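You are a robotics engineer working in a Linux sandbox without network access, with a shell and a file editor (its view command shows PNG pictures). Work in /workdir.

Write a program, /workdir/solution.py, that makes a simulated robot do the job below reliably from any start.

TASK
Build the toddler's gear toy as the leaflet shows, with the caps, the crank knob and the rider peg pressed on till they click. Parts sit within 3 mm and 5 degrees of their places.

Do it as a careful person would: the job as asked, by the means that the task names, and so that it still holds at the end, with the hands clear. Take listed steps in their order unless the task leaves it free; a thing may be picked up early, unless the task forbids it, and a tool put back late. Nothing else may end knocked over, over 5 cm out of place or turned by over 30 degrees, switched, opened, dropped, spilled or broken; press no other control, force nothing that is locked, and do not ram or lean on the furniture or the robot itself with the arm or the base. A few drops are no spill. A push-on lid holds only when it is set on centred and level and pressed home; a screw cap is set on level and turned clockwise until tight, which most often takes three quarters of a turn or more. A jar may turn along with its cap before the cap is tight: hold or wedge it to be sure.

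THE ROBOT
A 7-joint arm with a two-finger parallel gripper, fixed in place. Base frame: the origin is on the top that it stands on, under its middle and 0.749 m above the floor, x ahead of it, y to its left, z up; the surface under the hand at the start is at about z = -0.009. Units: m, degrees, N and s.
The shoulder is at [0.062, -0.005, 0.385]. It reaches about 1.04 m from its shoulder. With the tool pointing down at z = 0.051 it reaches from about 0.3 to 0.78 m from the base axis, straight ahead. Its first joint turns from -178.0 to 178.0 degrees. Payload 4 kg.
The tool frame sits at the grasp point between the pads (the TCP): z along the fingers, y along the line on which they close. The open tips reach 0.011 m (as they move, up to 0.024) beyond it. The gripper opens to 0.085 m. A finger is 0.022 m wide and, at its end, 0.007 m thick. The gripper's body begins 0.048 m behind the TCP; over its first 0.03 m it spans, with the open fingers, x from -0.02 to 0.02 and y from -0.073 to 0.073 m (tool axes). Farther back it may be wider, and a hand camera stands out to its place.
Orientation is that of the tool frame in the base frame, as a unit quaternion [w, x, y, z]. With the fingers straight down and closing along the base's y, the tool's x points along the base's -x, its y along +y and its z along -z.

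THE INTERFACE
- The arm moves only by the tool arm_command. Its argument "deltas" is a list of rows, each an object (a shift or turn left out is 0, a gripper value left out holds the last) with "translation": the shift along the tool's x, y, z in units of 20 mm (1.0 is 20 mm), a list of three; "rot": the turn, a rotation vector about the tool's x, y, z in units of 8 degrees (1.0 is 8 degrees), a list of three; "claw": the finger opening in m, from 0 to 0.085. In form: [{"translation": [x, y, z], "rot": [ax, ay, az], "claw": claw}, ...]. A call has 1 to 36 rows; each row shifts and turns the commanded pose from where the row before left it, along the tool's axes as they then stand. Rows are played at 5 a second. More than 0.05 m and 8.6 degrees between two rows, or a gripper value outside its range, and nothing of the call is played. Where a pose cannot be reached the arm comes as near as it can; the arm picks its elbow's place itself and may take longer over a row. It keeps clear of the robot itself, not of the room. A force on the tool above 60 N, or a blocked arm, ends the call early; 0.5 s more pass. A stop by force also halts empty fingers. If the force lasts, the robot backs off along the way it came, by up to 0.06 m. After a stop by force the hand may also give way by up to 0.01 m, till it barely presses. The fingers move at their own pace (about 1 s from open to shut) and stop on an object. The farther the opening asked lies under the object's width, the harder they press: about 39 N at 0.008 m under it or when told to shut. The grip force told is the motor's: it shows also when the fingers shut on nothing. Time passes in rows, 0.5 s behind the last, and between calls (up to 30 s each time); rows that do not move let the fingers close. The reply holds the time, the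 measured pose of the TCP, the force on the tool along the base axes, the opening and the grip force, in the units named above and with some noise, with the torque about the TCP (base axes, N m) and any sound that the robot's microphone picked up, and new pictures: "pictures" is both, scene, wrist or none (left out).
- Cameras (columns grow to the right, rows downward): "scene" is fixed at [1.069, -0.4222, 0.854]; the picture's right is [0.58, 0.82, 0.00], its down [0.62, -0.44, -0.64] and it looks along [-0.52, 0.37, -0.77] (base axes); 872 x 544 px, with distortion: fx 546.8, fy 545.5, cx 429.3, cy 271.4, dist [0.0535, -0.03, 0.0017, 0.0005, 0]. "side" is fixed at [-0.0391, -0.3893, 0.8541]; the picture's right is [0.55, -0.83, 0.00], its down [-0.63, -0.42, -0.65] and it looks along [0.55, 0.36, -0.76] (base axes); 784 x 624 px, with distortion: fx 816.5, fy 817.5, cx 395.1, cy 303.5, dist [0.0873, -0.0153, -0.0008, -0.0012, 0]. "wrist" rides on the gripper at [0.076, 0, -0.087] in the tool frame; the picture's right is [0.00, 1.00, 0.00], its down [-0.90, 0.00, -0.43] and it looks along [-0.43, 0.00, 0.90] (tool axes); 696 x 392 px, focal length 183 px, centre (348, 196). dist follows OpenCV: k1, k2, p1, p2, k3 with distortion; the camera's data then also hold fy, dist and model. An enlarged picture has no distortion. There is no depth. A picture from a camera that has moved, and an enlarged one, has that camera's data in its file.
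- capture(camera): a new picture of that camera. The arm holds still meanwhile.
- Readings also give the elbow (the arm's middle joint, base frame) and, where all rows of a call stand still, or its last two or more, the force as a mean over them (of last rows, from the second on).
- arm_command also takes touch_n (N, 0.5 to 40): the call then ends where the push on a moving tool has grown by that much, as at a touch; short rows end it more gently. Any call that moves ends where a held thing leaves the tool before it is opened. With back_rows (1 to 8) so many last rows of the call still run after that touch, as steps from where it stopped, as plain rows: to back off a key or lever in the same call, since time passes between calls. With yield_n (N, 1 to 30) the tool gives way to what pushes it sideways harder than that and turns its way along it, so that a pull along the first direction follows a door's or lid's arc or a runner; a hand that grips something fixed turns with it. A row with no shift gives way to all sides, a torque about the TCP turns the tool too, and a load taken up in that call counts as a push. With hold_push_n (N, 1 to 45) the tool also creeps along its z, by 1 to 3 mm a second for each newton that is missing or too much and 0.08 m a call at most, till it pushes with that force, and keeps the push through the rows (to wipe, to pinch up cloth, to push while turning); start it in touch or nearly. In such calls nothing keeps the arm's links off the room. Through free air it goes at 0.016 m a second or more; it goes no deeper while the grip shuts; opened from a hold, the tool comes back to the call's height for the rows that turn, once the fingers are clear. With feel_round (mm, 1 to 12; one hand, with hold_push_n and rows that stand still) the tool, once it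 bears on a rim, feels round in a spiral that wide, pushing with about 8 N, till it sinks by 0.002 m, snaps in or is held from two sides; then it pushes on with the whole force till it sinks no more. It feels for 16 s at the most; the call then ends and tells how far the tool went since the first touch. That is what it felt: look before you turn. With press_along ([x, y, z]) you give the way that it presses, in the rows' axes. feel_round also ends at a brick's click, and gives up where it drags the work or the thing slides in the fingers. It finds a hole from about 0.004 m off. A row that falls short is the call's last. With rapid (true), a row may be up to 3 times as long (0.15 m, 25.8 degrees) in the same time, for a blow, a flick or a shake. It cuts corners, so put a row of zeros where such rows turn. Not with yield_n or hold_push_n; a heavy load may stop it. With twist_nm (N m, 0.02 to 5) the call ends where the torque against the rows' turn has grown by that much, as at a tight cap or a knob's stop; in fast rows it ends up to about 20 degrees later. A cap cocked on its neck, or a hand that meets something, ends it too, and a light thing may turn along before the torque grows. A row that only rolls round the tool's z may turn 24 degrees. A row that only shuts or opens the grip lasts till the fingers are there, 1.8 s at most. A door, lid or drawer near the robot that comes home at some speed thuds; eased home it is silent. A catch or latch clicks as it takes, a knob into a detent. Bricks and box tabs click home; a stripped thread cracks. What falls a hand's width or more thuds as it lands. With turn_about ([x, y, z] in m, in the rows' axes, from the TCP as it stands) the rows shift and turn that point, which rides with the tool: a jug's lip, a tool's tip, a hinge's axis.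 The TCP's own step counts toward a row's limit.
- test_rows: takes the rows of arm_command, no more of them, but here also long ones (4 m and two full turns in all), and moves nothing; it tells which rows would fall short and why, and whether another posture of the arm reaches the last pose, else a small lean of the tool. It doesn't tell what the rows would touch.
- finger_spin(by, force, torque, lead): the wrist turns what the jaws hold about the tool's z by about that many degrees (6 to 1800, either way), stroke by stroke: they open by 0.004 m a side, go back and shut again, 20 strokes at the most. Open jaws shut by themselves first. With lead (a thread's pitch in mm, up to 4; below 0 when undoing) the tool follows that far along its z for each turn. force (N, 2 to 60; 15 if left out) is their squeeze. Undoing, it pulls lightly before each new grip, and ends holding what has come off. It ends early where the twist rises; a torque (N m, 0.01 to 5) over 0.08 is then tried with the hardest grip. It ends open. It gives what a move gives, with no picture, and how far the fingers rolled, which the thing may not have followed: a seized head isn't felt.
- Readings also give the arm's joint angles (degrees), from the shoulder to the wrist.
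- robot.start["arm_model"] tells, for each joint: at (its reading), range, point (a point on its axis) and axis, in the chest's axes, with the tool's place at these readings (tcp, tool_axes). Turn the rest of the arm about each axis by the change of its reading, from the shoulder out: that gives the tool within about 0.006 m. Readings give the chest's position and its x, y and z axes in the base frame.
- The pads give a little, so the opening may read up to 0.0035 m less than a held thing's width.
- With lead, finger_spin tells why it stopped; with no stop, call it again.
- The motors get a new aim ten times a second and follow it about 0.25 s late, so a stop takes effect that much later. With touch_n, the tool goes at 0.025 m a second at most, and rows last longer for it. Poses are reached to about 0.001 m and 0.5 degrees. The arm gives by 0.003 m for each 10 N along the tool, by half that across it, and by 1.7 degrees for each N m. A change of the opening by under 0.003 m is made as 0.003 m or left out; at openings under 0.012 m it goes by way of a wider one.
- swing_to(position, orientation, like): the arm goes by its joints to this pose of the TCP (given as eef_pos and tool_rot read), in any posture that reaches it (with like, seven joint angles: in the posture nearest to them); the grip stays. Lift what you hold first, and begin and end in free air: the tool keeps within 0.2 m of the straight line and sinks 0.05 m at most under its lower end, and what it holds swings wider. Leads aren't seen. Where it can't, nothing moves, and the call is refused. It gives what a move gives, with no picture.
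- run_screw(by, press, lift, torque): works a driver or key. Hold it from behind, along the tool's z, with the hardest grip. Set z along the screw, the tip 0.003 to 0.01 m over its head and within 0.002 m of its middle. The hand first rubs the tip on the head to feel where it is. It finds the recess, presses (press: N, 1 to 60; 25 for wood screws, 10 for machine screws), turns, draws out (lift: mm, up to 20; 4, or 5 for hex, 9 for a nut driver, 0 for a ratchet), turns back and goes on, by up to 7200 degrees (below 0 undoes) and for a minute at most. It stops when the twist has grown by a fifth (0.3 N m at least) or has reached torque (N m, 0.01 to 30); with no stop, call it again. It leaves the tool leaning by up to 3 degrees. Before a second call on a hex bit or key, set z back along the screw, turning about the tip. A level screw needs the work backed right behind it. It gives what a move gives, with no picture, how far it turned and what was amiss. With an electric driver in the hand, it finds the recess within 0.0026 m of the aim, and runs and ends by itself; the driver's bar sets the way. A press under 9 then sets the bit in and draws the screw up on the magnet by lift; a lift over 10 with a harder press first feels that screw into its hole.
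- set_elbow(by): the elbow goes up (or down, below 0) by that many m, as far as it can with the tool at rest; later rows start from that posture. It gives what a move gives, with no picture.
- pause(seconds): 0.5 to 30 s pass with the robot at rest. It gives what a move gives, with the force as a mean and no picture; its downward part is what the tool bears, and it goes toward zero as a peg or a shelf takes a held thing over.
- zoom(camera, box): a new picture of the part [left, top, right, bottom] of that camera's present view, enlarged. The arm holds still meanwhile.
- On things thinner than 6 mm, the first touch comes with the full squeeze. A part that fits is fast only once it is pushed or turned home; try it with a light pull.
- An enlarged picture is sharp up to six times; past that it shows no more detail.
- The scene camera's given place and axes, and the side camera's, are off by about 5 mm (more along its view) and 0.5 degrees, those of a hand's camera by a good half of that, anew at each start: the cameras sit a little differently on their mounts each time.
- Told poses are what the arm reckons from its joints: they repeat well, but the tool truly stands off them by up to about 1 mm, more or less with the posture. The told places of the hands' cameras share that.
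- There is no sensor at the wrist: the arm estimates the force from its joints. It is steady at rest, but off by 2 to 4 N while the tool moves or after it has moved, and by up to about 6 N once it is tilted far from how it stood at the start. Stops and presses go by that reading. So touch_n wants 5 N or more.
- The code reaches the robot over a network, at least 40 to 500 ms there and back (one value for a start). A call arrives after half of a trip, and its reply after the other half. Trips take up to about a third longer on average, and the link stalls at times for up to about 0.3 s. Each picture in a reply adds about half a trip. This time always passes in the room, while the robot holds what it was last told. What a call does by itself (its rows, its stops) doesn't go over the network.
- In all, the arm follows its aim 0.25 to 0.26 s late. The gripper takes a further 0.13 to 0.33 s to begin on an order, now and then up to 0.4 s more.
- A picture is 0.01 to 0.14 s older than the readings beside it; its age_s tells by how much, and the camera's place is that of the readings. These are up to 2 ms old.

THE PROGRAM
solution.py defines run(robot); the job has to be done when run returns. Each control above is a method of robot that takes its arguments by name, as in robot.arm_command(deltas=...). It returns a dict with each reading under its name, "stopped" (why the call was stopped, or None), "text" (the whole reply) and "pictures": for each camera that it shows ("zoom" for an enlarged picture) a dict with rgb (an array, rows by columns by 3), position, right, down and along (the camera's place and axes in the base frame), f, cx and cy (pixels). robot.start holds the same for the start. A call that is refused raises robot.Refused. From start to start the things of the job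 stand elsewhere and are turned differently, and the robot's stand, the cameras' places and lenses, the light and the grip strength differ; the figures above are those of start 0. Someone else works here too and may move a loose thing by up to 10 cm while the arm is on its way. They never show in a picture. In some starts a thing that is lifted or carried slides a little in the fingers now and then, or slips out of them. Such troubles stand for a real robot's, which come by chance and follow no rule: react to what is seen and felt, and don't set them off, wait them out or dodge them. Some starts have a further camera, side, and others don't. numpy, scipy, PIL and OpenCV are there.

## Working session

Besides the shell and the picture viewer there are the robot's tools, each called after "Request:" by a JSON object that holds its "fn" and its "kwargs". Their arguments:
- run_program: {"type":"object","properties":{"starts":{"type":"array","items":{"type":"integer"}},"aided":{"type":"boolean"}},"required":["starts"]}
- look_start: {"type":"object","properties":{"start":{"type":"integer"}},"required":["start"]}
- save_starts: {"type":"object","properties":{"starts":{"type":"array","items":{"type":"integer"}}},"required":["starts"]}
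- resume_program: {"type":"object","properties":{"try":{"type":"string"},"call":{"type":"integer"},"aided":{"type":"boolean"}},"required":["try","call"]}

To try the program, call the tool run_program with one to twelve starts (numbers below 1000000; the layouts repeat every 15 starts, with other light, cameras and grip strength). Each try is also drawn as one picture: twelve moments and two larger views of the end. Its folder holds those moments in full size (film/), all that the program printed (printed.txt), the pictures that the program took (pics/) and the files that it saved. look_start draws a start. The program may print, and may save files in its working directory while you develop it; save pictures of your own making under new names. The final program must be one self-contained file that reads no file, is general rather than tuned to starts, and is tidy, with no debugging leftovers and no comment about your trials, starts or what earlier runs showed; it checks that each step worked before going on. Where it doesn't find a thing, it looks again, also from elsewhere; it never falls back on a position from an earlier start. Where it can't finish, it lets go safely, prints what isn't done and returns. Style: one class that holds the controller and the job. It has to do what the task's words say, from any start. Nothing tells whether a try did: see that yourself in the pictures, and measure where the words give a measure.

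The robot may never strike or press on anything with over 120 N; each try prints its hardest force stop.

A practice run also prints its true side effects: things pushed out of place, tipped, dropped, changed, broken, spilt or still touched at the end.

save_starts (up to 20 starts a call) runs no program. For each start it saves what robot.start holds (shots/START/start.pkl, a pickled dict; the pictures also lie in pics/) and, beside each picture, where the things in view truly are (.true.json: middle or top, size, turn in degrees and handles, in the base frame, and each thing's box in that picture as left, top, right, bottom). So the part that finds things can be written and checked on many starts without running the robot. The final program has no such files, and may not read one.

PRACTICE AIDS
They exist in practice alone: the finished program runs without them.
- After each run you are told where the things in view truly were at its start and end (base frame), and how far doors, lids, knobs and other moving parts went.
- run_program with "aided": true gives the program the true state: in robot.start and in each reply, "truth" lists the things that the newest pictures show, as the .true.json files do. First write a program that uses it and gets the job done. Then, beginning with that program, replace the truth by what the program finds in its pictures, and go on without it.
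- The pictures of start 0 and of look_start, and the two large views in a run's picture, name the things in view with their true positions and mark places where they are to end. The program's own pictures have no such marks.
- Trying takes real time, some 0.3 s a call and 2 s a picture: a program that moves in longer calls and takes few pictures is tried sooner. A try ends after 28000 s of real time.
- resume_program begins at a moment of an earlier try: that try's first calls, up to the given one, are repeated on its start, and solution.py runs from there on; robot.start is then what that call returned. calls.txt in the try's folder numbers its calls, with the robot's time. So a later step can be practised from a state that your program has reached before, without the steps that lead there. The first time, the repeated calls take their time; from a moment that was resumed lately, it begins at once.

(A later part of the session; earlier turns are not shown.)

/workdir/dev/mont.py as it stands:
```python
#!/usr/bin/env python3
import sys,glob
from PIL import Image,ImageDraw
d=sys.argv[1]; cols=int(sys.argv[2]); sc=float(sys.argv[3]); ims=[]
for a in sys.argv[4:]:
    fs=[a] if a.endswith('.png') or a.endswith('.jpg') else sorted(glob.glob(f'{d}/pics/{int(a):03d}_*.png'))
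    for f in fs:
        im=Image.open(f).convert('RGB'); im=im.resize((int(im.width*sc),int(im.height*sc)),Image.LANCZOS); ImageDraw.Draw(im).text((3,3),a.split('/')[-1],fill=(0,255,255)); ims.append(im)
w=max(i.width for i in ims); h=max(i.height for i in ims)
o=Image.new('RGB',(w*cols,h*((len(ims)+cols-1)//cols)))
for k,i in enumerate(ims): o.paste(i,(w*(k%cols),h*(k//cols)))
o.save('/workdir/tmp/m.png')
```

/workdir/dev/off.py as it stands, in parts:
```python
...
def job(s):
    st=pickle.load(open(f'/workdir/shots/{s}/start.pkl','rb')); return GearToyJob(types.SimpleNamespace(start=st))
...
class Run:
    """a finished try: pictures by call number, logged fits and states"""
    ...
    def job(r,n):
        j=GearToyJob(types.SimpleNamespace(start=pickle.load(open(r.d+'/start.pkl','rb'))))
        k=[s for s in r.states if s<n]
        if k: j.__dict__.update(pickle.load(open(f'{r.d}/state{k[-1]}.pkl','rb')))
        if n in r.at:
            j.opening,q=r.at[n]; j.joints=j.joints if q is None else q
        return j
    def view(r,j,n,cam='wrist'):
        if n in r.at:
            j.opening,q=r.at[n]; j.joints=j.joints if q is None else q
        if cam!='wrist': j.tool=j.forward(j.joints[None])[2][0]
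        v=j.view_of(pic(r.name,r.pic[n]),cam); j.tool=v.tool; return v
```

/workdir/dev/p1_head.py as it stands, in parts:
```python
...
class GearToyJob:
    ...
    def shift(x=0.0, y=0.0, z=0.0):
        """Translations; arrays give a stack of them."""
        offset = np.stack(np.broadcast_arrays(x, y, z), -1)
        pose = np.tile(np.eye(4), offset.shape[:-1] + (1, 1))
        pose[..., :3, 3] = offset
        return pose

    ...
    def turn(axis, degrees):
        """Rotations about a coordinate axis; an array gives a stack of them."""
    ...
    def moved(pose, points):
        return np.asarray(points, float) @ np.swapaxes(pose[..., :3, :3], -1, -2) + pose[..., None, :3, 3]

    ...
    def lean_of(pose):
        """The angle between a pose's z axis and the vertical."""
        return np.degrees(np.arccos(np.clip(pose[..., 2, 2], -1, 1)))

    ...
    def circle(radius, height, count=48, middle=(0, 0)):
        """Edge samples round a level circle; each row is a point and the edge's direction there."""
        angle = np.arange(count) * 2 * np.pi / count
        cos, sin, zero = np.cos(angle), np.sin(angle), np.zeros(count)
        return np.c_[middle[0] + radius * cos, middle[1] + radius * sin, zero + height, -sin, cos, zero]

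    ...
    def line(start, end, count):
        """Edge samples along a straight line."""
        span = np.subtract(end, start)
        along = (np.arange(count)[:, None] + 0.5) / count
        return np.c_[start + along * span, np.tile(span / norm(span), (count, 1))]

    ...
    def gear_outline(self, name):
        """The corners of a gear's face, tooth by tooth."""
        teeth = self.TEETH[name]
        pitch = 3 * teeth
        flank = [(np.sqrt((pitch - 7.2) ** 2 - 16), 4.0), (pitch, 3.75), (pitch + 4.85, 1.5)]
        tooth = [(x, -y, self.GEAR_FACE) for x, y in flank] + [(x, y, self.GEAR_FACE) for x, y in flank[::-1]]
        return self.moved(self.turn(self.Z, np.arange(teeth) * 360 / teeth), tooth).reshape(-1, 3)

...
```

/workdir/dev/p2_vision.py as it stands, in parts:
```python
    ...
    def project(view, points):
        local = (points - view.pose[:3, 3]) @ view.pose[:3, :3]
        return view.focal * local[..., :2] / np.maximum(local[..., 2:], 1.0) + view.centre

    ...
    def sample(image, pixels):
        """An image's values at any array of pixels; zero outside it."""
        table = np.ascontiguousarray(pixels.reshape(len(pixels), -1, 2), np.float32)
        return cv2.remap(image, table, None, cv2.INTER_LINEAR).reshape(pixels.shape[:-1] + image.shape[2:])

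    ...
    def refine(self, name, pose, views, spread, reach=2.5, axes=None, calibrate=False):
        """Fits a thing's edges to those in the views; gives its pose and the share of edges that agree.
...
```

Request:
{"fn": "run_program", "kwargs": {"starts": [15,18,19,21,24,28]}}

```text
start 15: the program ran to its end; ended at 1248 s after 822 calls; force stops 0; side effects: none; picture: runs/017_start15/film.png
truly, at the start (base frame, m): gear board middle [0.533, 0.035, 0.028], turned -13.0 degrees; toy gear middle [0.298, 0.085, 0.012], turned -109.0 degrees; toy gear middle [0.27, -0.074, 0.012], turned 121.0 degrees; toy gear middle [0.342, 0.244, 0.012], turned 17.0 degrees; toy gear middle [0.77, -0.096, 0.012], turned 5.0 degrees; toy gear middle [0.936, -0.028, 0.012], turned 66.0 degrees; toy gear middle [0.778, 0.015, 0.012], turned -15.0 degrees; peg cap middle [0.493, -0.137, 0.008], turned 161.0 degrees; peg cap middle [0.589, 0.154, 0.008], turned 35.0 degrees; peg cap middle [0.401, -0.087, 0.008], turned 126.0 degrees; peg cap middle [0.459, 0.193, 0.008], turned 51.0 degrees; peg cap middle [0.546, -0.183, 0.008], turned -156.0 degrees; peg cap middle [0.781, 0.149, 0.008], turned -46.0 degrees; crank knob middle [0.176, 0.271, 0.011], turned 122.0 degrees; rider peg middle [0.835, -0.222, 0.012], turned -42.0 degrees; leaflet middle [0.613, 0.377, 0.132], turned -10.0 degrees
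truly, at the end (base frame, m): gear board middle [0.533, 0.034, 0.028], turned -13.0 degrees; toy gear middle [0.435, 0.044, 0.034], turned -17.0 degrees; toy gear middle [0.492, 0.089, 0.034], turned -11.0 degrees; toy gear middle [0.529, 0.041, 0.034], turned -37.0 degrees; toy gear middle [0.546, -0.02, 0.034], turned 74.0 degrees; toy gear middle [0.603, -0.016, 0.034], turned 68.0 degrees; toy gear middle [0.641, 0.047, 0.034], turned -116.0 degrees; peg cap middle [0.493, 0.09, 0.056], turned -166.0 degrees; peg cap middle [0.529, 0.041, 0.056], turned 76.0 degrees; peg cap middle [0.546, -0.021, 0.056], turned 124.0 degrees; peg cap middle [0.436, 0.044, 0.056], turned 38.0 degrees; peg cap middle [0.604, -0.016, 0.056], turned -132.0 degrees; peg cap middle [0.641, 0.047, 0.056], turned -44.0 degrees; crank knob middle [0.465, 0.035, 0.06], turned 2.0 degrees; rider peg middle [0.629, 0.022, 0.063], turned -133.0 degrees
DROP red 31; DROP yellow 90; DROP blue 140; DROP green 196; DROP orange 248; DROP cap 330; DROP cap 390; 451 cap can't be put there as it is held.
454 cap can't be put there as it is held.
DROP cap 582; DROP rider 747; END 14 of 14, t 1247.9 calls 817

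start 18: the program ran to its end; ended at 633 s after 370 calls; force stops 2, the hardest at 66 N; side effects: none; picture: runs/017_start18/film.png
truly, at the start (base frame, m): gear board middle [0.454, 0.293, 0.026], turned 10.0 degrees; toy gear middle [0.177, 0.24, 0.011], turned -87.0 degrees; toy gear middle [0.037, 0.257, 0.011], turned 134.0 degrees; toy gear middle [0.13, 0.455, 0.011], turned -62.0 degrees; toy gear middle [0.862, 0.214, 0.011], turned 8.0 degrees; toy gear middle [0.872, 0.449, 0.011], turned 68.0 degrees; toy gear middle [0.68, 0.474, 0.011], turned -163.0 degrees; peg cap middle [0.481, 0.459, 0.007], turned 39.0 degrees; peg cap middle [0.423, 0.124, 0.007], turned 13.0 degrees; peg cap middle [0.719, 0.233, 0.007], turned -91.0 degrees; peg cap middle [0.302, 0.443, 0.007], turned 82.0 degrees; peg cap middle [0.751, 0.185, 0.007], turned -110.0 degrees; peg cap middle [0.539, 0.484, 0.007], turned -168.0 degrees; crank knob middle [0.212, 0.331, 0.009], turned 0.0 degrees; rider peg middle [0.673, 0.209, 0.01], turned 86.0 degrees; leaflet middle [0.406, 0.632, 0.131], turned 10.0 degrees
truly, at the end (base frame, m): gear board middle [0.454, 0.293, 0.026], turned 10.0 degrees; toy gear middle [0.361, 0.264, 0.033], turned 10.0 degrees; toy gear middle [0.396, 0.329, 0.033], turned 143.0 degrees; toy gear middle [0.448, 0.298, 0.033], turned -71.0 degrees; toy gear middle [0.487, 0.246, 0.033], turned 173.0 degrees; toy gear middle [0.539, 0.274, 0.033], turned 130.0 degrees; toy gear middle [0.55, 0.346, 0.033], turned -95.0 degrees; peg cap middle [0.481, 0.459, 0.007], turned 39.0 degrees; peg cap middle [0.333, 0.354, 0.028], turned 95.0 degrees; peg cap middle [0.719, 0.233, 0.007], turned -91.0 degrees; peg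 cap middle [0.341, 0.441, 0.007], turned 78.0 degrees; peg cap middle [0.751, 0.185, 0.007], turned -110.0 degrees; peg cap middle [0.361, 0.264, 0.056], turned 172.0 degrees; crank knob middle [0.212, 0.331, 0.009], turned 0.0 degrees; rider peg middle [0.673, 0.209, 0.01], turned 86.0 degrees
DROP blue 88; DROP green 139; DROP cap 254; 287 cap doesn't slide on.
302 cap doesn't sit right.
327 cap doesn't slide on.
330 cap can't be put there as it is held.
361 cap doesn't slide on.
Not done: the cap at the red peg.
Not done: the cap at the yellow peg.
Not done: the cap at the blue peg.
Not done: the cap at the green peg.
Not done: the cap at the orange peg.
Not done: the cap at the purple peg.
Not done: the knob at the red peg.
Not done: the rider at the purple peg.
END 6 of 14, t 633.0 calls 369

start 19: the program ran to its end; ended at 572 s after 307 calls; force stops 0; side effects: none; picture: runs/017_start19/film.png
truly, at the start (base frame, m): gear board middle [0.485, -0.034, 0.021], turned -35.0 degrees; toy gear middle [0.249, 0.061, 0.005], turned -127.0 degrees; toy gear middle [0.172, 0.22, 0.005], turned 111.0 degrees; toy gear middle [0.342, 0.181, 0.005], turned -52.0 degrees; toy gear middle [0.756, -0.308, 0.005], turned 74.0 degrees; toy gear middle [0.451, -0.287, 0.005], turned 117.0 degrees; toy gear middle [0.807, -0.102, 0.005], turned -162.0 degrees; peg cap middle [0.396, 0.256, 0.001], turned -97.0 degrees; peg cap middle [0.362, -0.181, 0.001], turned -100.0 degrees; peg cap middle [0.575, 0.071, 0.001], turned 137.0 degrees; peg cap middle [0.71, -0.053, 0.001], turned -23.0 degrees; peg cap middle [0.686, 0.051, 0.001], turned 73.0 degrees; peg cap middle [0.651, -0.226, 0.001], turned -19.0 degrees; crank knob middle [0.336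, -0.104, 0.004], turned 154.0 degrees; rider peg middle [0.531, -0.237, 0.005], turned -56.0 degrees; leaflet middle [0.664, 0.237, 0.125], turned -35.0 degrees
truly, at the end (base frame, m): gear board middle [0.485, -0.034, 0.021], turned -35.0 degrees; toy gear middle [0.399, 0.01, 0.027], turned -35.0 degrees; toy gear middle [0.468, 0.031, 0.027], turned 53.0 degrees; toy gear middle [0.484, -0.028, 0.027], turned -55.0 degrees; toy gear middle [0.477, -0.09, 0.027], turned 6.0 degrees; toy gear middle [0.434, -0.202, 0.005], turned 140.0 degrees; toy gear middle [0.807, -0.102, 0.005], turned -162.0 degrees; peg cap middle [0.396, 0.256, 0.001], turned -97.0 degrees; peg cap middle [0.362, -0.181, 0.001], turned -100.0 degrees; peg cap middle [0.575, 0.071, 0.001], turned 137.0 degrees; peg cap middle [0.71, -0.053, 0.001], turned -23.0 degrees; peg cap middle [0.686, 0.051, 0.001], turned 73.0 degrees; peg cap middle [0.651, -0.226, 0.001], turned -19.0 degrees; crank knob middle [0.336, -0.104, 0.004], turned 154.0 degrees; rider peg middle [0.531, -0.237, 0.005], turned -56.0 degrees
DROP red 33; DROP yellow 87; DROP orange 207; 229 fingers didn't get the orange gear.
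248 fingers didn't get the orange gear.
267 fingers didn't get the orange gear.
286 fingers didn't get the orange gear.
304 fingers didn't get the orange gear.
Not done: the orange gear at the orange peg.
Not done: the purple gear at the purple peg.
Not done: the cap at the red peg.
Not done: the cap at the yellow peg.
Not done: the cap at the blue peg.
Not done: the cap at the green peg.
Not done: the cap at the orange peg.
Not done: the cap at the purple peg.
Not done: the knob at the red peg.
Not done: the rider at the purple peg.
END 4 of 14, t 571.5 calls 307

start 21: the program ran to its end; ended at 478 s after 261 calls; force stops 0; side effects: none; picture: runs/017_start21/film.png
truly, at the start (base frame, m): gear board middle [0.368, -0.159, 0.024], turned -57.0 degrees; toy gear middle [0.281, 0.087, 0.008], turned -151.0 degrees; toy gear middle [0.181, 0.042, 0.008], turned 109.0 degrees; toy gear middle [0.411, 0.171, 0.008], turned -33.0 degrees; toy gear middle [0.635, -0.437, 0.008], turned 113.0 degrees; toy gear middle [0.534, -0.332, 0.008], turned 114.0 degrees; toy gear middle [0.683, -0.278, 0.008], turned 130.0 degrees; peg cap middle [0.626, -0.211, 0.004], turned -71.0 degrees; peg cap middle [0.257, 0.215, 0.004], turned -93.0 degrees; peg cap middle [0.549, -0.064, 0.004], turned -174.0 degrees; peg cap middle [0.416, -0.001, 0.004], turned 103.0 degrees; peg cap middle [0.545, 0.039, 0.004], turned 143.0 degrees; peg cap middle [0.499, -0.432, 0.004], turned 178.0 degrees; crank knob middle [0.51, -0.013, 0.007], turned -31.0 degrees; rider peg middle [0.593, -0.143, 0.007], turned -179.0 degrees; leaflet middle [0.699, 0.066, 0.128], turned -53.0 degrees
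truly, at the end (base frame, m): gear board middle [0.368, -0.159, 0.024], turned -57.0 degrees; toy gear middle [0.304, -0.085, 0.03], turned -57.0 degrees; toy gear middle [0.377, -0.091, 0.03], turned 77.0 degrees; toy gear middle [0.37, -0.152, 0.03], turned -49.0 degrees; toy gear middle [0.338, -0.208, 0.03], turned -133.0 degrees; toy gear middle [0.341, -0.317, 0.011], turned 156.0 degrees; toy gear middle [0.683, -0.278, 0.008], turned 130.0 degrees; peg cap middle [0.626, -0.211, 0.004], turned -71.0 degrees; peg cap middle [0.257, 0.215, 0.004], turned -93.0 degrees; peg cap middle [0.549, -0.064, 0.004], turned -174.0 degrees; peg cap middle [0.416, -0.001, 0.004], turned 103.0 degrees; peg cap middle [0.545, 0.039, 0.004], turned 143.0 degrees; peg cap middle [0.499, -0.432, 0.004], turned 178.0 degrees; crank knob middle [0.51, -0.013, 0.007], turned -31.0 degrees; rider peg middle [0.593, -0.143, 0.007], turned -179.0 degrees
DROP orange 157; 180 fingers didn't get the orange gear.
198 fingers didn't get the orange gear.
217 fingers didn't get the orange gear.
240 fingers didn't get the orange gear.
259 fingers didn't get the orange gear.
Not done: the orange gear at the orange peg.
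Not done: the purple gear at the purple peg.
Not done: the cap at the red peg.
Not done: the cap at the yellow peg.
Not done: the cap at the blue peg.
Not done: the cap at the green peg.
Not done: the cap at the orange peg.
Not done: the cap at the purple peg.
Not done: the knob at the red peg.
Not done: the rider at the purple peg.
END 4 of 14, t 477.4 calls 261

start 24: the program ran to its end; ended at 553 s after 362 calls; force stops 0; side effects: none; picture: runs/017_start24/film.png
truly, at the start (base frame, m): gear board middle [0.403, 0.0, 0.022], turned -35.0 degrees; toy gear middle [0.187, 0.121, 0.006], turned -124.0 degrees; toy gear middle [0.128, 0.231, 0.006], turned 66.0 degrees; toy gear middle [0.285, 0.229, 0.006], turned 167.0 degrees; toy gear middle [0.531, -0.393, 0.006], turned 82.0 degrees; toy gear middle [0.594, -0.119, 0.006], turned 148.0 degrees; toy gear middle [0.799, -0.081, 0.006], turned -48.0 degrees; peg cap middle [0.546, 0.073, 0.003], turned 75.0 degrees; peg cap middle [0.302, 0.329, 0.003], turned 179.0 degrees; peg cap middle [0.333, -0.109, 0.003], turned 90.0 degrees; peg cap middle [0.404, 0.275, 0.003], turned -13.0 degrees; peg cap middle [0.745, -0.193, 0.003], turned -113.0 degrees; peg cap middle [0.446, -0.23, 0.003], turned -22.0 degrees; crank knob middle [0.215, 0.373, 0.005], turned 148.0 degrees; rider peg middle [0.609, 0.064, 0.006], turned 37.0 degrees
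truly, at the end (base frame, m): gear board middle [0.404, 0.0, 0.022], turned -35.0 degrees; toy gear middle [0.318, 0.045, 0.028], turned -35.0 degrees; toy gear middle [0.387, 0.066, 0.028], turned 52.0 degrees; toy gear middle [0.403, 0.007, 0.028], turned 124.0 degrees; toy gear middle [0.394, -0.057, 0.028], turned -152.0 degrees; toy gear middle [0.45, -0.074, 0.028], turned 158.0 degrees; toy gear middle [0.508, -0.03, 0.028], turned -139.0 degrees; peg cap middle [0.546, 0.073, 0.003], turned 75.0 degrees; peg cap middle [0.302, 0.329, 0.003], turned 179.0 degrees; peg cap middle [0.317, 0.045, 0.05], turned 115.0 degrees; peg cap middle [0.404, 0.275, 0.003], turned -13.0 degrees; peg cap middle [0.745, -0.193, 0.003], turned -113.0 degrees; peg cap middle [0.458, -0.165, 0.003], turned -120.0 degrees; crank knob middle [0.215, 0.373, 0.005], turned 148.0 degrees; rider peg middle [0.609, 0.064, 0.006], turned 37.0 degrees
DROP red 33; DROP yellow 94; DROP cap 274; 328 hand can't get at the cap.
334 hand can't get at the cap.
340 hand can't get at the cap.
346 hand can't get at the cap.
352 hand can't get at the cap.
359 hand can't get at the cap.
Not done: the cap at the yellow peg.
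Not done: the cap at the blue peg.
Not done: the cap at the green peg.
Not done: the cap at the orange peg.
Not done: the cap at the purple peg.
Not done: the knob at the red peg.
Not done: the rider at the purple peg.
END 7 of 14, t 553.4 calls 362

start 28: the program ran to its end; ended at 1096 s after 675 calls; force stops 0; side effects: none; picture: runs/017_start28/film.png
truly, at the start (base frame, m): gear board middle [0.462, -0.134, 0.022], turned -55.0 degrees; toy gear middle [0.395, 0.173, 0.006], turned 26.0 degrees; toy gear middle [0.178, 0.026, 0.006], turned 73.0 degrees; toy gear middle [0.306, 0.274, 0.006], turned -54.0 degrees; toy gear middle [0.591, -0.442, 0.006], turned -120.0 degrees; toy gear middle [0.751, -0.398, 0.006], turned 35.0 degrees; toy gear middle [0.74, -0.245, 0.006], turned -132.0 degrees; peg cap middle [0.561, 0.046, 0.002], turned 3.0 degrees; peg cap middle [0.594, 0.004, 0.002], turned -7.0 degrees; peg cap middle [0.661, -0.146, 0.002], turned 132.0 degrees; peg cap middle [0.607, -0.081, 0.002], turned 131.0 degrees; peg cap middle [0.284, -0.187, 0.002], turned 56.0 degrees; peg cap middle [0.639, -0.31, 0.002], turned 157.0 degrees; crank knob middle [0.291, 0.009, 0.004], turned -143.0 degrees; rider peg middle [0.655, -0.499, 0.005], turned 42.0 degrees; leaflet middle [0.735, 0.104, 0.126], turned -52.0 degrees
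truly, at the end (base frame, m): gear board middle [0.463, -0.134, 0.022], turned -55.0 degrees; toy gear middle [0.396, -0.063, 0.028], turned -53.0 degrees; toy gear middle [0.47, -0.066, 0.028], turned 78.0 degrees; toy gear middle [0.464, -0.128, 0.028], turned -164.0 degrees; toy gear middle [0.436, -0.184, 0.028], turned -13.0 degrees; toy gear middle [0.482, -0.219, 0.028], turned 32.0 degrees; toy gear middle [0.551, -0.198, 0.028], turned -161.0 degrees; peg cap middle [0.396, -0.063, 0.05], turned -6.0 degrees; peg cap middle [0.464, -0.127, 0.05], turned -31.0 degrees; peg cap middle [0.442, -0.071, 0.036], turned 36.0 degrees; peg cap middle [0.469, -0.066, 0.05], turned 137.0 degrees; peg cap middle [0.481, -0.219, 0.05], turned 77.0 degrees; peg cap middle [0.435, -0.184, 0.05], turned 96.0 degrees; crank knob middle [0.291, 0.009, 0.004], turned -143.0 degrees; rider peg middle [0.655, -0.499, 0.005], turned 42.0 degrees
DROP red 31; DROP yellow 116; DROP green 228; DROP cap 331; DROP cap 470; 624 hand can't get at the cap.
633 hand can't get at the cap.
642 hand can't get at the cap.
653 hand can't get at the cap.
664 hand can't get at the cap.
673 hand can't get at the cap.
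Not done: the cap at the purple peg.
Not done: the knob at the red peg.
Not done: the rider at the purple peg.
END 11 of 14, t 1096.3 calls 675
```

```bash
cd /workdir/runs; for s in 15 18 19 21 24 28; do grep -A40 DROP 017_start$s/log.txt | awk '/DROP/{printf "%s z%s %s -> ", $4, $(NF-5), $NF; w=1} /choose/&&w{for(i=1;i<=NF;i++) if($i=="lean"){printf "z%s lean %s; ", $(i-3), $(i+1); break}; w=0}' | tr -d ']'; echo; done; last(){ grep -E "$2" 017_start$1/log.txt | tail -${3:-1} | head -1 | grep -o "o[0-9][0-9][0-9]*" | sed "s/^/017_start$1\//; s/$/.jpg/"; }; python3 ../dev/mont.py . 2 0.7 $(last 19 measure_again 3) $(last 21 measure_again 3) $(last 24 find/measure) $(last 28 measure_again)
```

```text
red z107.23 True -> z43.83 lean 27.5; yellow z88.56 True -> z13.44 lean 32.5; blue z103.95 True -> z20.06 lean 0.1; green z80.42 False -> z14.28 lean 30.6; orange z104.51 True -> z28.96 lean 15.9; cap z110.44 True -> z0.94 lean 0.0; cap z97.94 True -> z0.94 lean 0.0; cap z65.11 False -> z0.92 lean 0.0; rider z80.04 True -> z43.62 lean 46.2; 
blue z119.26 True -> z36.87 lean 26.3; green z83.66 False -> z10.94 lean 25.4; cap z91.72 True -> z-2.28 lean 0.0; 
red z75.89 False -> z7.36 lean 17.1; yellow z54.41 False -> z11.71 lean 29.7; orange z110.56 True -> z5.26 lean 0.8; 
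orange z119.47 True -> z10.75 lean 16.2; 
red z86.49 False -> z24.21 lean 38.5; yellow z54.69 False -> z-5.99 lean 0.0; cap z85.72 True -> z-5.88 lean 0.0; 
red z90.32 False -> z4.25 lean 13.0; yellow z False -> z5.87 lean 27.1; green z105.53 True -> z14.71 lean 0.0; cap z87.15 True -> z-6.62 lean 0.0; cap z87.84 False -> z9.89 lean 126.9; 
```

View /workdir/tmp/m.png

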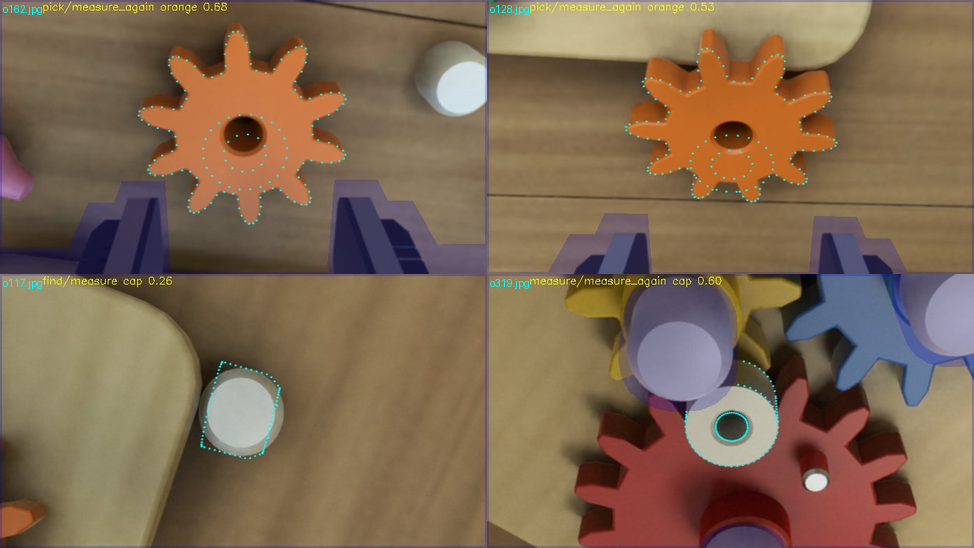

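```bash
cd /workdir/runs; ../dev/sh 017_start18 262 303 135 | grep -v -E "notice|=====|pick/|capture" | head -40; grep -n -i "force on the tool was\|above 60\|60 N" 017_start18/log.txt | cut -c1-220; python3 ../dev/mont.py . 3 0.55 $(../dev/sh 017_start18 262 303 | grep -E "measure_held|check_seated|measure_again" | grep -o "o[0-9][0-9][0-9]*" | sed -n '1p;3p;5p;6p;8p;$p' | sed "s/^/017_start18\//; s/$/.jpg/")
```

```text
[266 422] o100 find/measure cap sup 1.00 [424.59 124.24 -2.28] yaw -0.2 lean 0.0 d [-0. -0.03 0.06] [0.01 0. -0.22] 
[266 422] o101 find/measure cap sup 0.47 [424.09 124.57 14.54] yaw 0.4 lean 180.0 d [0.11 -0.01 -0.13] [-0.01 -0.02 0.45] 
[266 422] o102 find/measure cap sup 0.42 [432.19 124.39 9.16] yaw -178.6 lean 90.0 d [0.37 -0.19 -0.] [0. -0. 1.48] 
[266 422] choose cap [424.59 124.24 -2.28] yaw -0.2 lean 0.0 tool [424.59 124.24 24.46] yaw 30.2 lean 180.0 cost 0.5 direct 1.8s
[278 443] o107 hover_over/measure_held cap sup 0.94 [362.13 264.79 91.31] yaw 24.4 lean 0.2 d [-0.02 0.18 -0.15] [0.01 -0.04 -0.] 
[279 443] o108 measure_board board sup 0.69 [454.88 293.37 19.65] yaw 9.6 lean 0.0 d [-0.21 -0.09 0.07] [-0. -0. 0.06] WIDE
[280 446] slide_on/glide [362.3 264.9 90.6] sl 0 F [-0.41 -0.43 4.84] o 22.1 ['heard: snap']
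[281 448] slide_on/glide [362.4 264.8 90.6] sl 0 F [-0.69 -2.68 19.34] o 22.1 
[282 449] slide_on/glide [361.5 264.4 90.2] sl 0 F [0.1 -0.3 -0.7] o 22.3 TOUCH 2:  
[283 449] o109 slide_on/measure_held cap sup 0.90 [361.06 264.15 64.1] yaw 25.0 lean 0.2 d [-0.53 -0.28 0.1] [-0.22 0.02 0.] 
[284 466] slide_on [360.8 264.3 89.9] sl 0 F [0.87 0.11 6.52] o 22.3 [': [-0.0008, 0.0002, -0.0001]']
[285 466] o110 slide_on/measure_held cap sup 0.88 [360.64 264.1 63.87] yaw 23.7 lean 0.4 d [0.15 0.08 0.06] [0.15 -0.22 0.] 
[286 483] slide_on [360.6 265.5 90.2] sl 1 F [1.08 0.53 7.12] o 22.3 [': [-0.0002, 0.001, 0.0]']
[287 484] slide_on [360.6 265.5 90.2] sl 1 F [-1.14 -0.1 6.09] o 22.3 
[287 484] !!!!! the cap doesn't slide on
[288 487] persist/recover/glide [361.9 264.8 126.4] sl 0 F [0.53 1.02 -1.85] o 22.3 
[293 491] o111 hover_over/measure_held cap sup 1.00 [361.56 264.56 91.51] yaw -5.3 lean 0.1 d [0.05 -0.07 0.04] [0.07 -0.12 0.] 
[294 491] o112 measure_board board sup 0.77 [454.68 293.42 19.57] yaw 9.6 lean 0.0 d [-0.2 0.05 -0.08] [0. -0. -0.03] WIDE
[295 493] slide_on/glide [362.1 264.3 89.9] sl 1 F [0.43 0.56 5.9] o 22.3 
[296 495] slide_on/glide [362.2 264.3 89.9] sl 1 F [-1.85 -2.17 21.13] o 22.3 
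[297 496] slide_on/glide [362.6 264.6 86.6] sl 1 F [1.6 1.2 -1.] o 22.3 TOUCH 4:  
[298 496] o113 slide_on/measure_held cap sup 0.53 [364.46 266.43 49.48] yaw -5.6 lean 6.8 d [2.19 1.86 -11.13] [6.69 0.5 0.19] WIDE
[299 498] slide_on [361.9 264.8 87.1] sl 0 F [1.62 1.17 -0.73] o 22.3 
[300 499] release/grip [361.9 264.8 87.] sl 0 F [1.56 1.09 -0.32] o 30.8 
[301 501] release/glide [361.8 264.8 133.2] sl 0 F [1.95 -0.14 -1.41] o 30.8 
[302 501] o114 check_seated cap sup 0.31 [364.33 266.46 49.8] yaw -5.1 lean 6.9 d [0.5 -0.12 -0.18] [0.2 0.04 0.02] WIDE
[302 501] !!!!! the cap doesn't sit right
```

View /workdir/tmp/m.png

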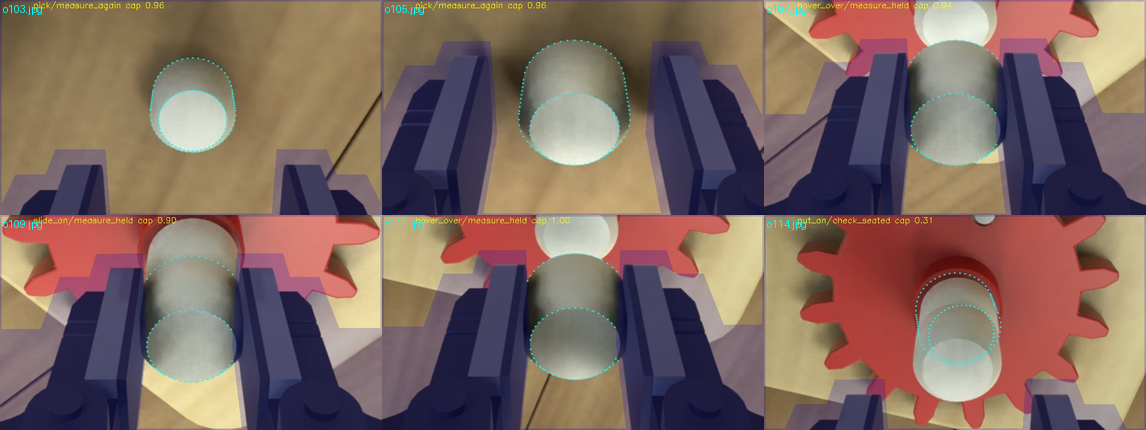

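```bash
cd /workdir/runs; ../dev/sh 017_start15 395 456 250 | grep -E "notice|choose|!!!" | cut -c1-250; grep -E "ended|too|60" 017_start18/log.txt | grep stopped | grep -v "changed by" | cut -c1-200; cd ../dev; cat > g5.py <<'E'
from off import *
r=Run('017_start19'); f=[f for f in r.fits if f.o=='162'][0]; j=r.job(f.call); v=r.view(j,f.call)
pose=j.shift(*f.p)@j.turn(2,f.yaw)@j.shift(z=12)@j.turn(0,180)
c=j.gear_outline('orange')*(1,1,0); E=np.vstack([j.line(a,b,2) for a,b in zip(c,np.roll(c,-1,0))])
j.gear_edges=lambda n,e:E
pose,s=j.refine('orange',pose,[v],(3,3,10,5,5,5)); print(pose[:3,3],j.table,j.lean_of(pose),s)
for rad in np.arange(5,9.6,.5):
    col=j.sample(v.rgb,j.project(v,j.moved(pose,j.circle(rad,0,8)[:,:3]))[:,None])[:,0]; print(rad,col.sum(1).round().astype(int))
E
python3 g5.py
```

```text
[397 617] notice ['wrist'] 0.1s cap 492,-136 0.96; cap 545,-181 0.96; cap 584,218 0.96; cap 477,53 0.90; cap 781,156 0.92; cap 310,-336 0.54; knob 164,298 0.74; knob 68,101 0.78; rider 855,-241 0.89
[400 620] notice ['wrist'] 0.2s cap 545,-183 0.95; cap 492,-137 0.95; cap 474,55 0.83; cap 496,-22 0.58; cap 571,11 0.52; cap 584,218 0.96; cap 781,156 0.92; cap 310,-336 0.54; knob 164,298 0.74; knob 68,101 0.78; rider 855,-241 0.89
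[401 620] choose cap [491.4 -137.5 0.94] yaw -0.2 lean 0.0 tool [491.41 -137.5 27.67] yaw -10.2 lean 180.0 cost 0.3 direct 1.9s
[442 676] notice ['wrist'] 0.1s cap 588,223 0.92; cap 545,-183 0.95; cap 474,55 0.83; cap 496,-22 0.58; cap 571,11 0.52; cap 781,156 0.92; cap 310,-336 0.54; knob 164,298 0.74; knob 68,101 0.78; rider 855,-241 0.89
[443 676] choose cap [588.5 222.66 12.44] yaw 58.4 lean 90.0 tool [581.17 210.73 27.67] yaw 58.4 lean 180.0 cost 0.3 stage lean 90 0.4s
[451 690] !!!!! the cap can't be put there as it is held
[454 693] notice ['scene', 'side'] 0.4s cap 549,-180 0.95; cap 782,143 0.92; cap 490,63 0.91; cap 310,-336 0.54; knob 160,295 0.78; knob 68,101 0.78; rider 855,-241 0.88
[454 693] !!!!! the cap can't be put there as it is held
[456 693] notice ['scene', 'side'] 0.4s cap 544,-183 0.95; cap 481,55 0.91; cap 783,143 0.91; cap 1187,-123 0.59; cap 311,-336 0.54; knob 164,298 0.77; knob 68,101 0.78; rider 854,-241 0.88
[322 530]     put_on/slide_on/glide [362.  264.3 100.9] sl 0 F [ 0.9 -1.4  3.4] o 22.1 g 40.6  stopped in row 8: the force on the tool passed its limit at  ['stops so far: 1, the hardest at 63 N']
[357 599]     put_on/slide_on/glide [363.8 267.  100.7] sl 0 F [-1.9  1.   3.3] o 22.1 g 40.5  stopped in row 2: the force on the tool passed its limit at  ['stops so far: 2, the hardest at 66 N']
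[ 434.53 -201.09   16.24] -7.178206889688228 179.7519536618582 0.9583333333333334
5.0 [137 110  62  38  79 100 109 124]
5.5 [144 115  55  21  87 106 111 129]
6.0 [165 123  50  15 100 133 165 181]
6.5 [254 173  82  74 160 213 236 257]
7.0 [305 293 242 244 238 242 246 275]
7.5 [317 330 349 330 282 265 257 280]
8.0 [365 376 389 388 385 362 341 340]
8.5 [397 396 400 403 406 402 399 397]
9.0 [398 393 401 403 405 402 402 401]
9.5 [398 396 399 402 405 403 399 400]
```

```bash
cd /workdir/runs; ../dev/sh 017_start15 443 500 150 | grep -v -E "notice|glide|find/measure" | head -24
```

```text
[443 676] choose cap [588.5 222.66 12.44] yaw 58.4 lean 90.0 tool [581.17 210.73 27.67] yaw 58.4 lean 180.0 cost 0.3 stage lean 90 0.4s
[444 679] pick/grip [537.4 191.4 111.5] sl 10 F [0.42 -1.11 -0.39] o 36.9 
[447 682] o184 pick/measure_again cap sup 0.71 [589.09 223.03 12.45] yaw 58.4 lean 90.0 d [0.6 0.38 0.01] [-0.03 0.02 -0.05] WIDE
[447 682] o185 pick/measure_again cap sup 0.67 [588.71 222.57 11.28] yaw 58.3 lean 89.9 d [-0.38 -0.46 -1.17] [-0. 0. -0.09] 
[449 686] o186 pick/measure_again cap sup 0.66 [588.81 222.71 11.62] yaw 58.3 lean 89.9 d [0.11 0.13 0.34] [-0.02 0.01 -0.01] WIDE
[449 686] o187 pick/measure_again cap sup 0.69 [588.96 222.91 12.] yaw 58.3 lean 89.9 d [0.15 0.21 0.38] [-0.05 0.03 0.04] 
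[450 688] pick/grip [580.9 210.7 25.7] sl 0 F [-0.17 0.62 -0.09] o 22.1 
[451 690] !!!!! the cap can't be put there as it is held
[454 693] ===== cap blue
[454 693] !!!!! the cap can't be put there as it is held
[460 704] set_down/release/grip [566.5 193.3 25.6] sl 0 F [-0.51 0.23 0.74] o 29.9 
[461 706] ===== cap blue
[465 710] choose cap [579.09 200.1 12.43] yaw 28.6 lean 90.0 tool [557.67 188.42 29.99] yaw -151.4 lean 150.0 cost 3.4 stage lean 0 0.4s
[466 712] pick/grip [525.4 168.8 114.] sl 10 F [-0.35 0.17 -3.08] o 37.2 
[469 720] o191 pick/measure_again cap sup 0.97 [577.86 200.47 12.21] yaw -151.5 lean 90.0 d [-1.23 0.37 -0.23] [0.01 -0.01 -0.09] 
[469 720] o192 pick/measure_again cap sup 0.83 [578.6 200.88 11.46] yaw 28.5 lean 90.0 d [0.74 0.42 -0.75] [-0. 0.01 -0.01] 
[471 724] o193 pick/measure_again cap sup 0.96 [578.5 201.08 11.69] yaw -151.2 lean 90.0 d [-0.1 0.19 0.23] [0.01 -0.01 0.32] 
[471 724] o194 pick/measure_again cap sup 0.94 [578.15 200.75 11.88] yaw -151.5 lean 90.0 d [-0.35 -0.33 0.2] [0.01 -0.02 -0.3] 
[472 726] pick/grip [556.8 189.5 29.4] sl 30 F [-0.42 -0.47 -0.04] o 22.1 
[477 738] o195 hover_over/measure_held cap sup 1.00 [559.27 199.32 46.46] yaw 149.9 lean 0.3 d [-0.45 -0.85 -0.12] [-0.29 -0.13 0.07] 
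[480 744] set_down/release/grip [545.3 209.4 25.] sl 59 F [-1.13 2.2 0.91] o 30.4 
[488 755] choose cap [560.66 199.42 0.92] yaw -0.1 lean 0.0 tool [560.66 199.42 27.66] yaw 39.6 lean 180.0 cost 0.3 direct 2.2s
[489 760] pick/grip [513.7 172.7 111.7] sl 10 F [-1.39 0.48 -0.23] o 37.2 
[492 763] o199 pick/measure_again cap sup 0.99 [561.15 199.51 0.97] yaw -0.1 lean 0.0 d [0.49 0.1 0.04] [-0.01 0.01 -0.] 
```

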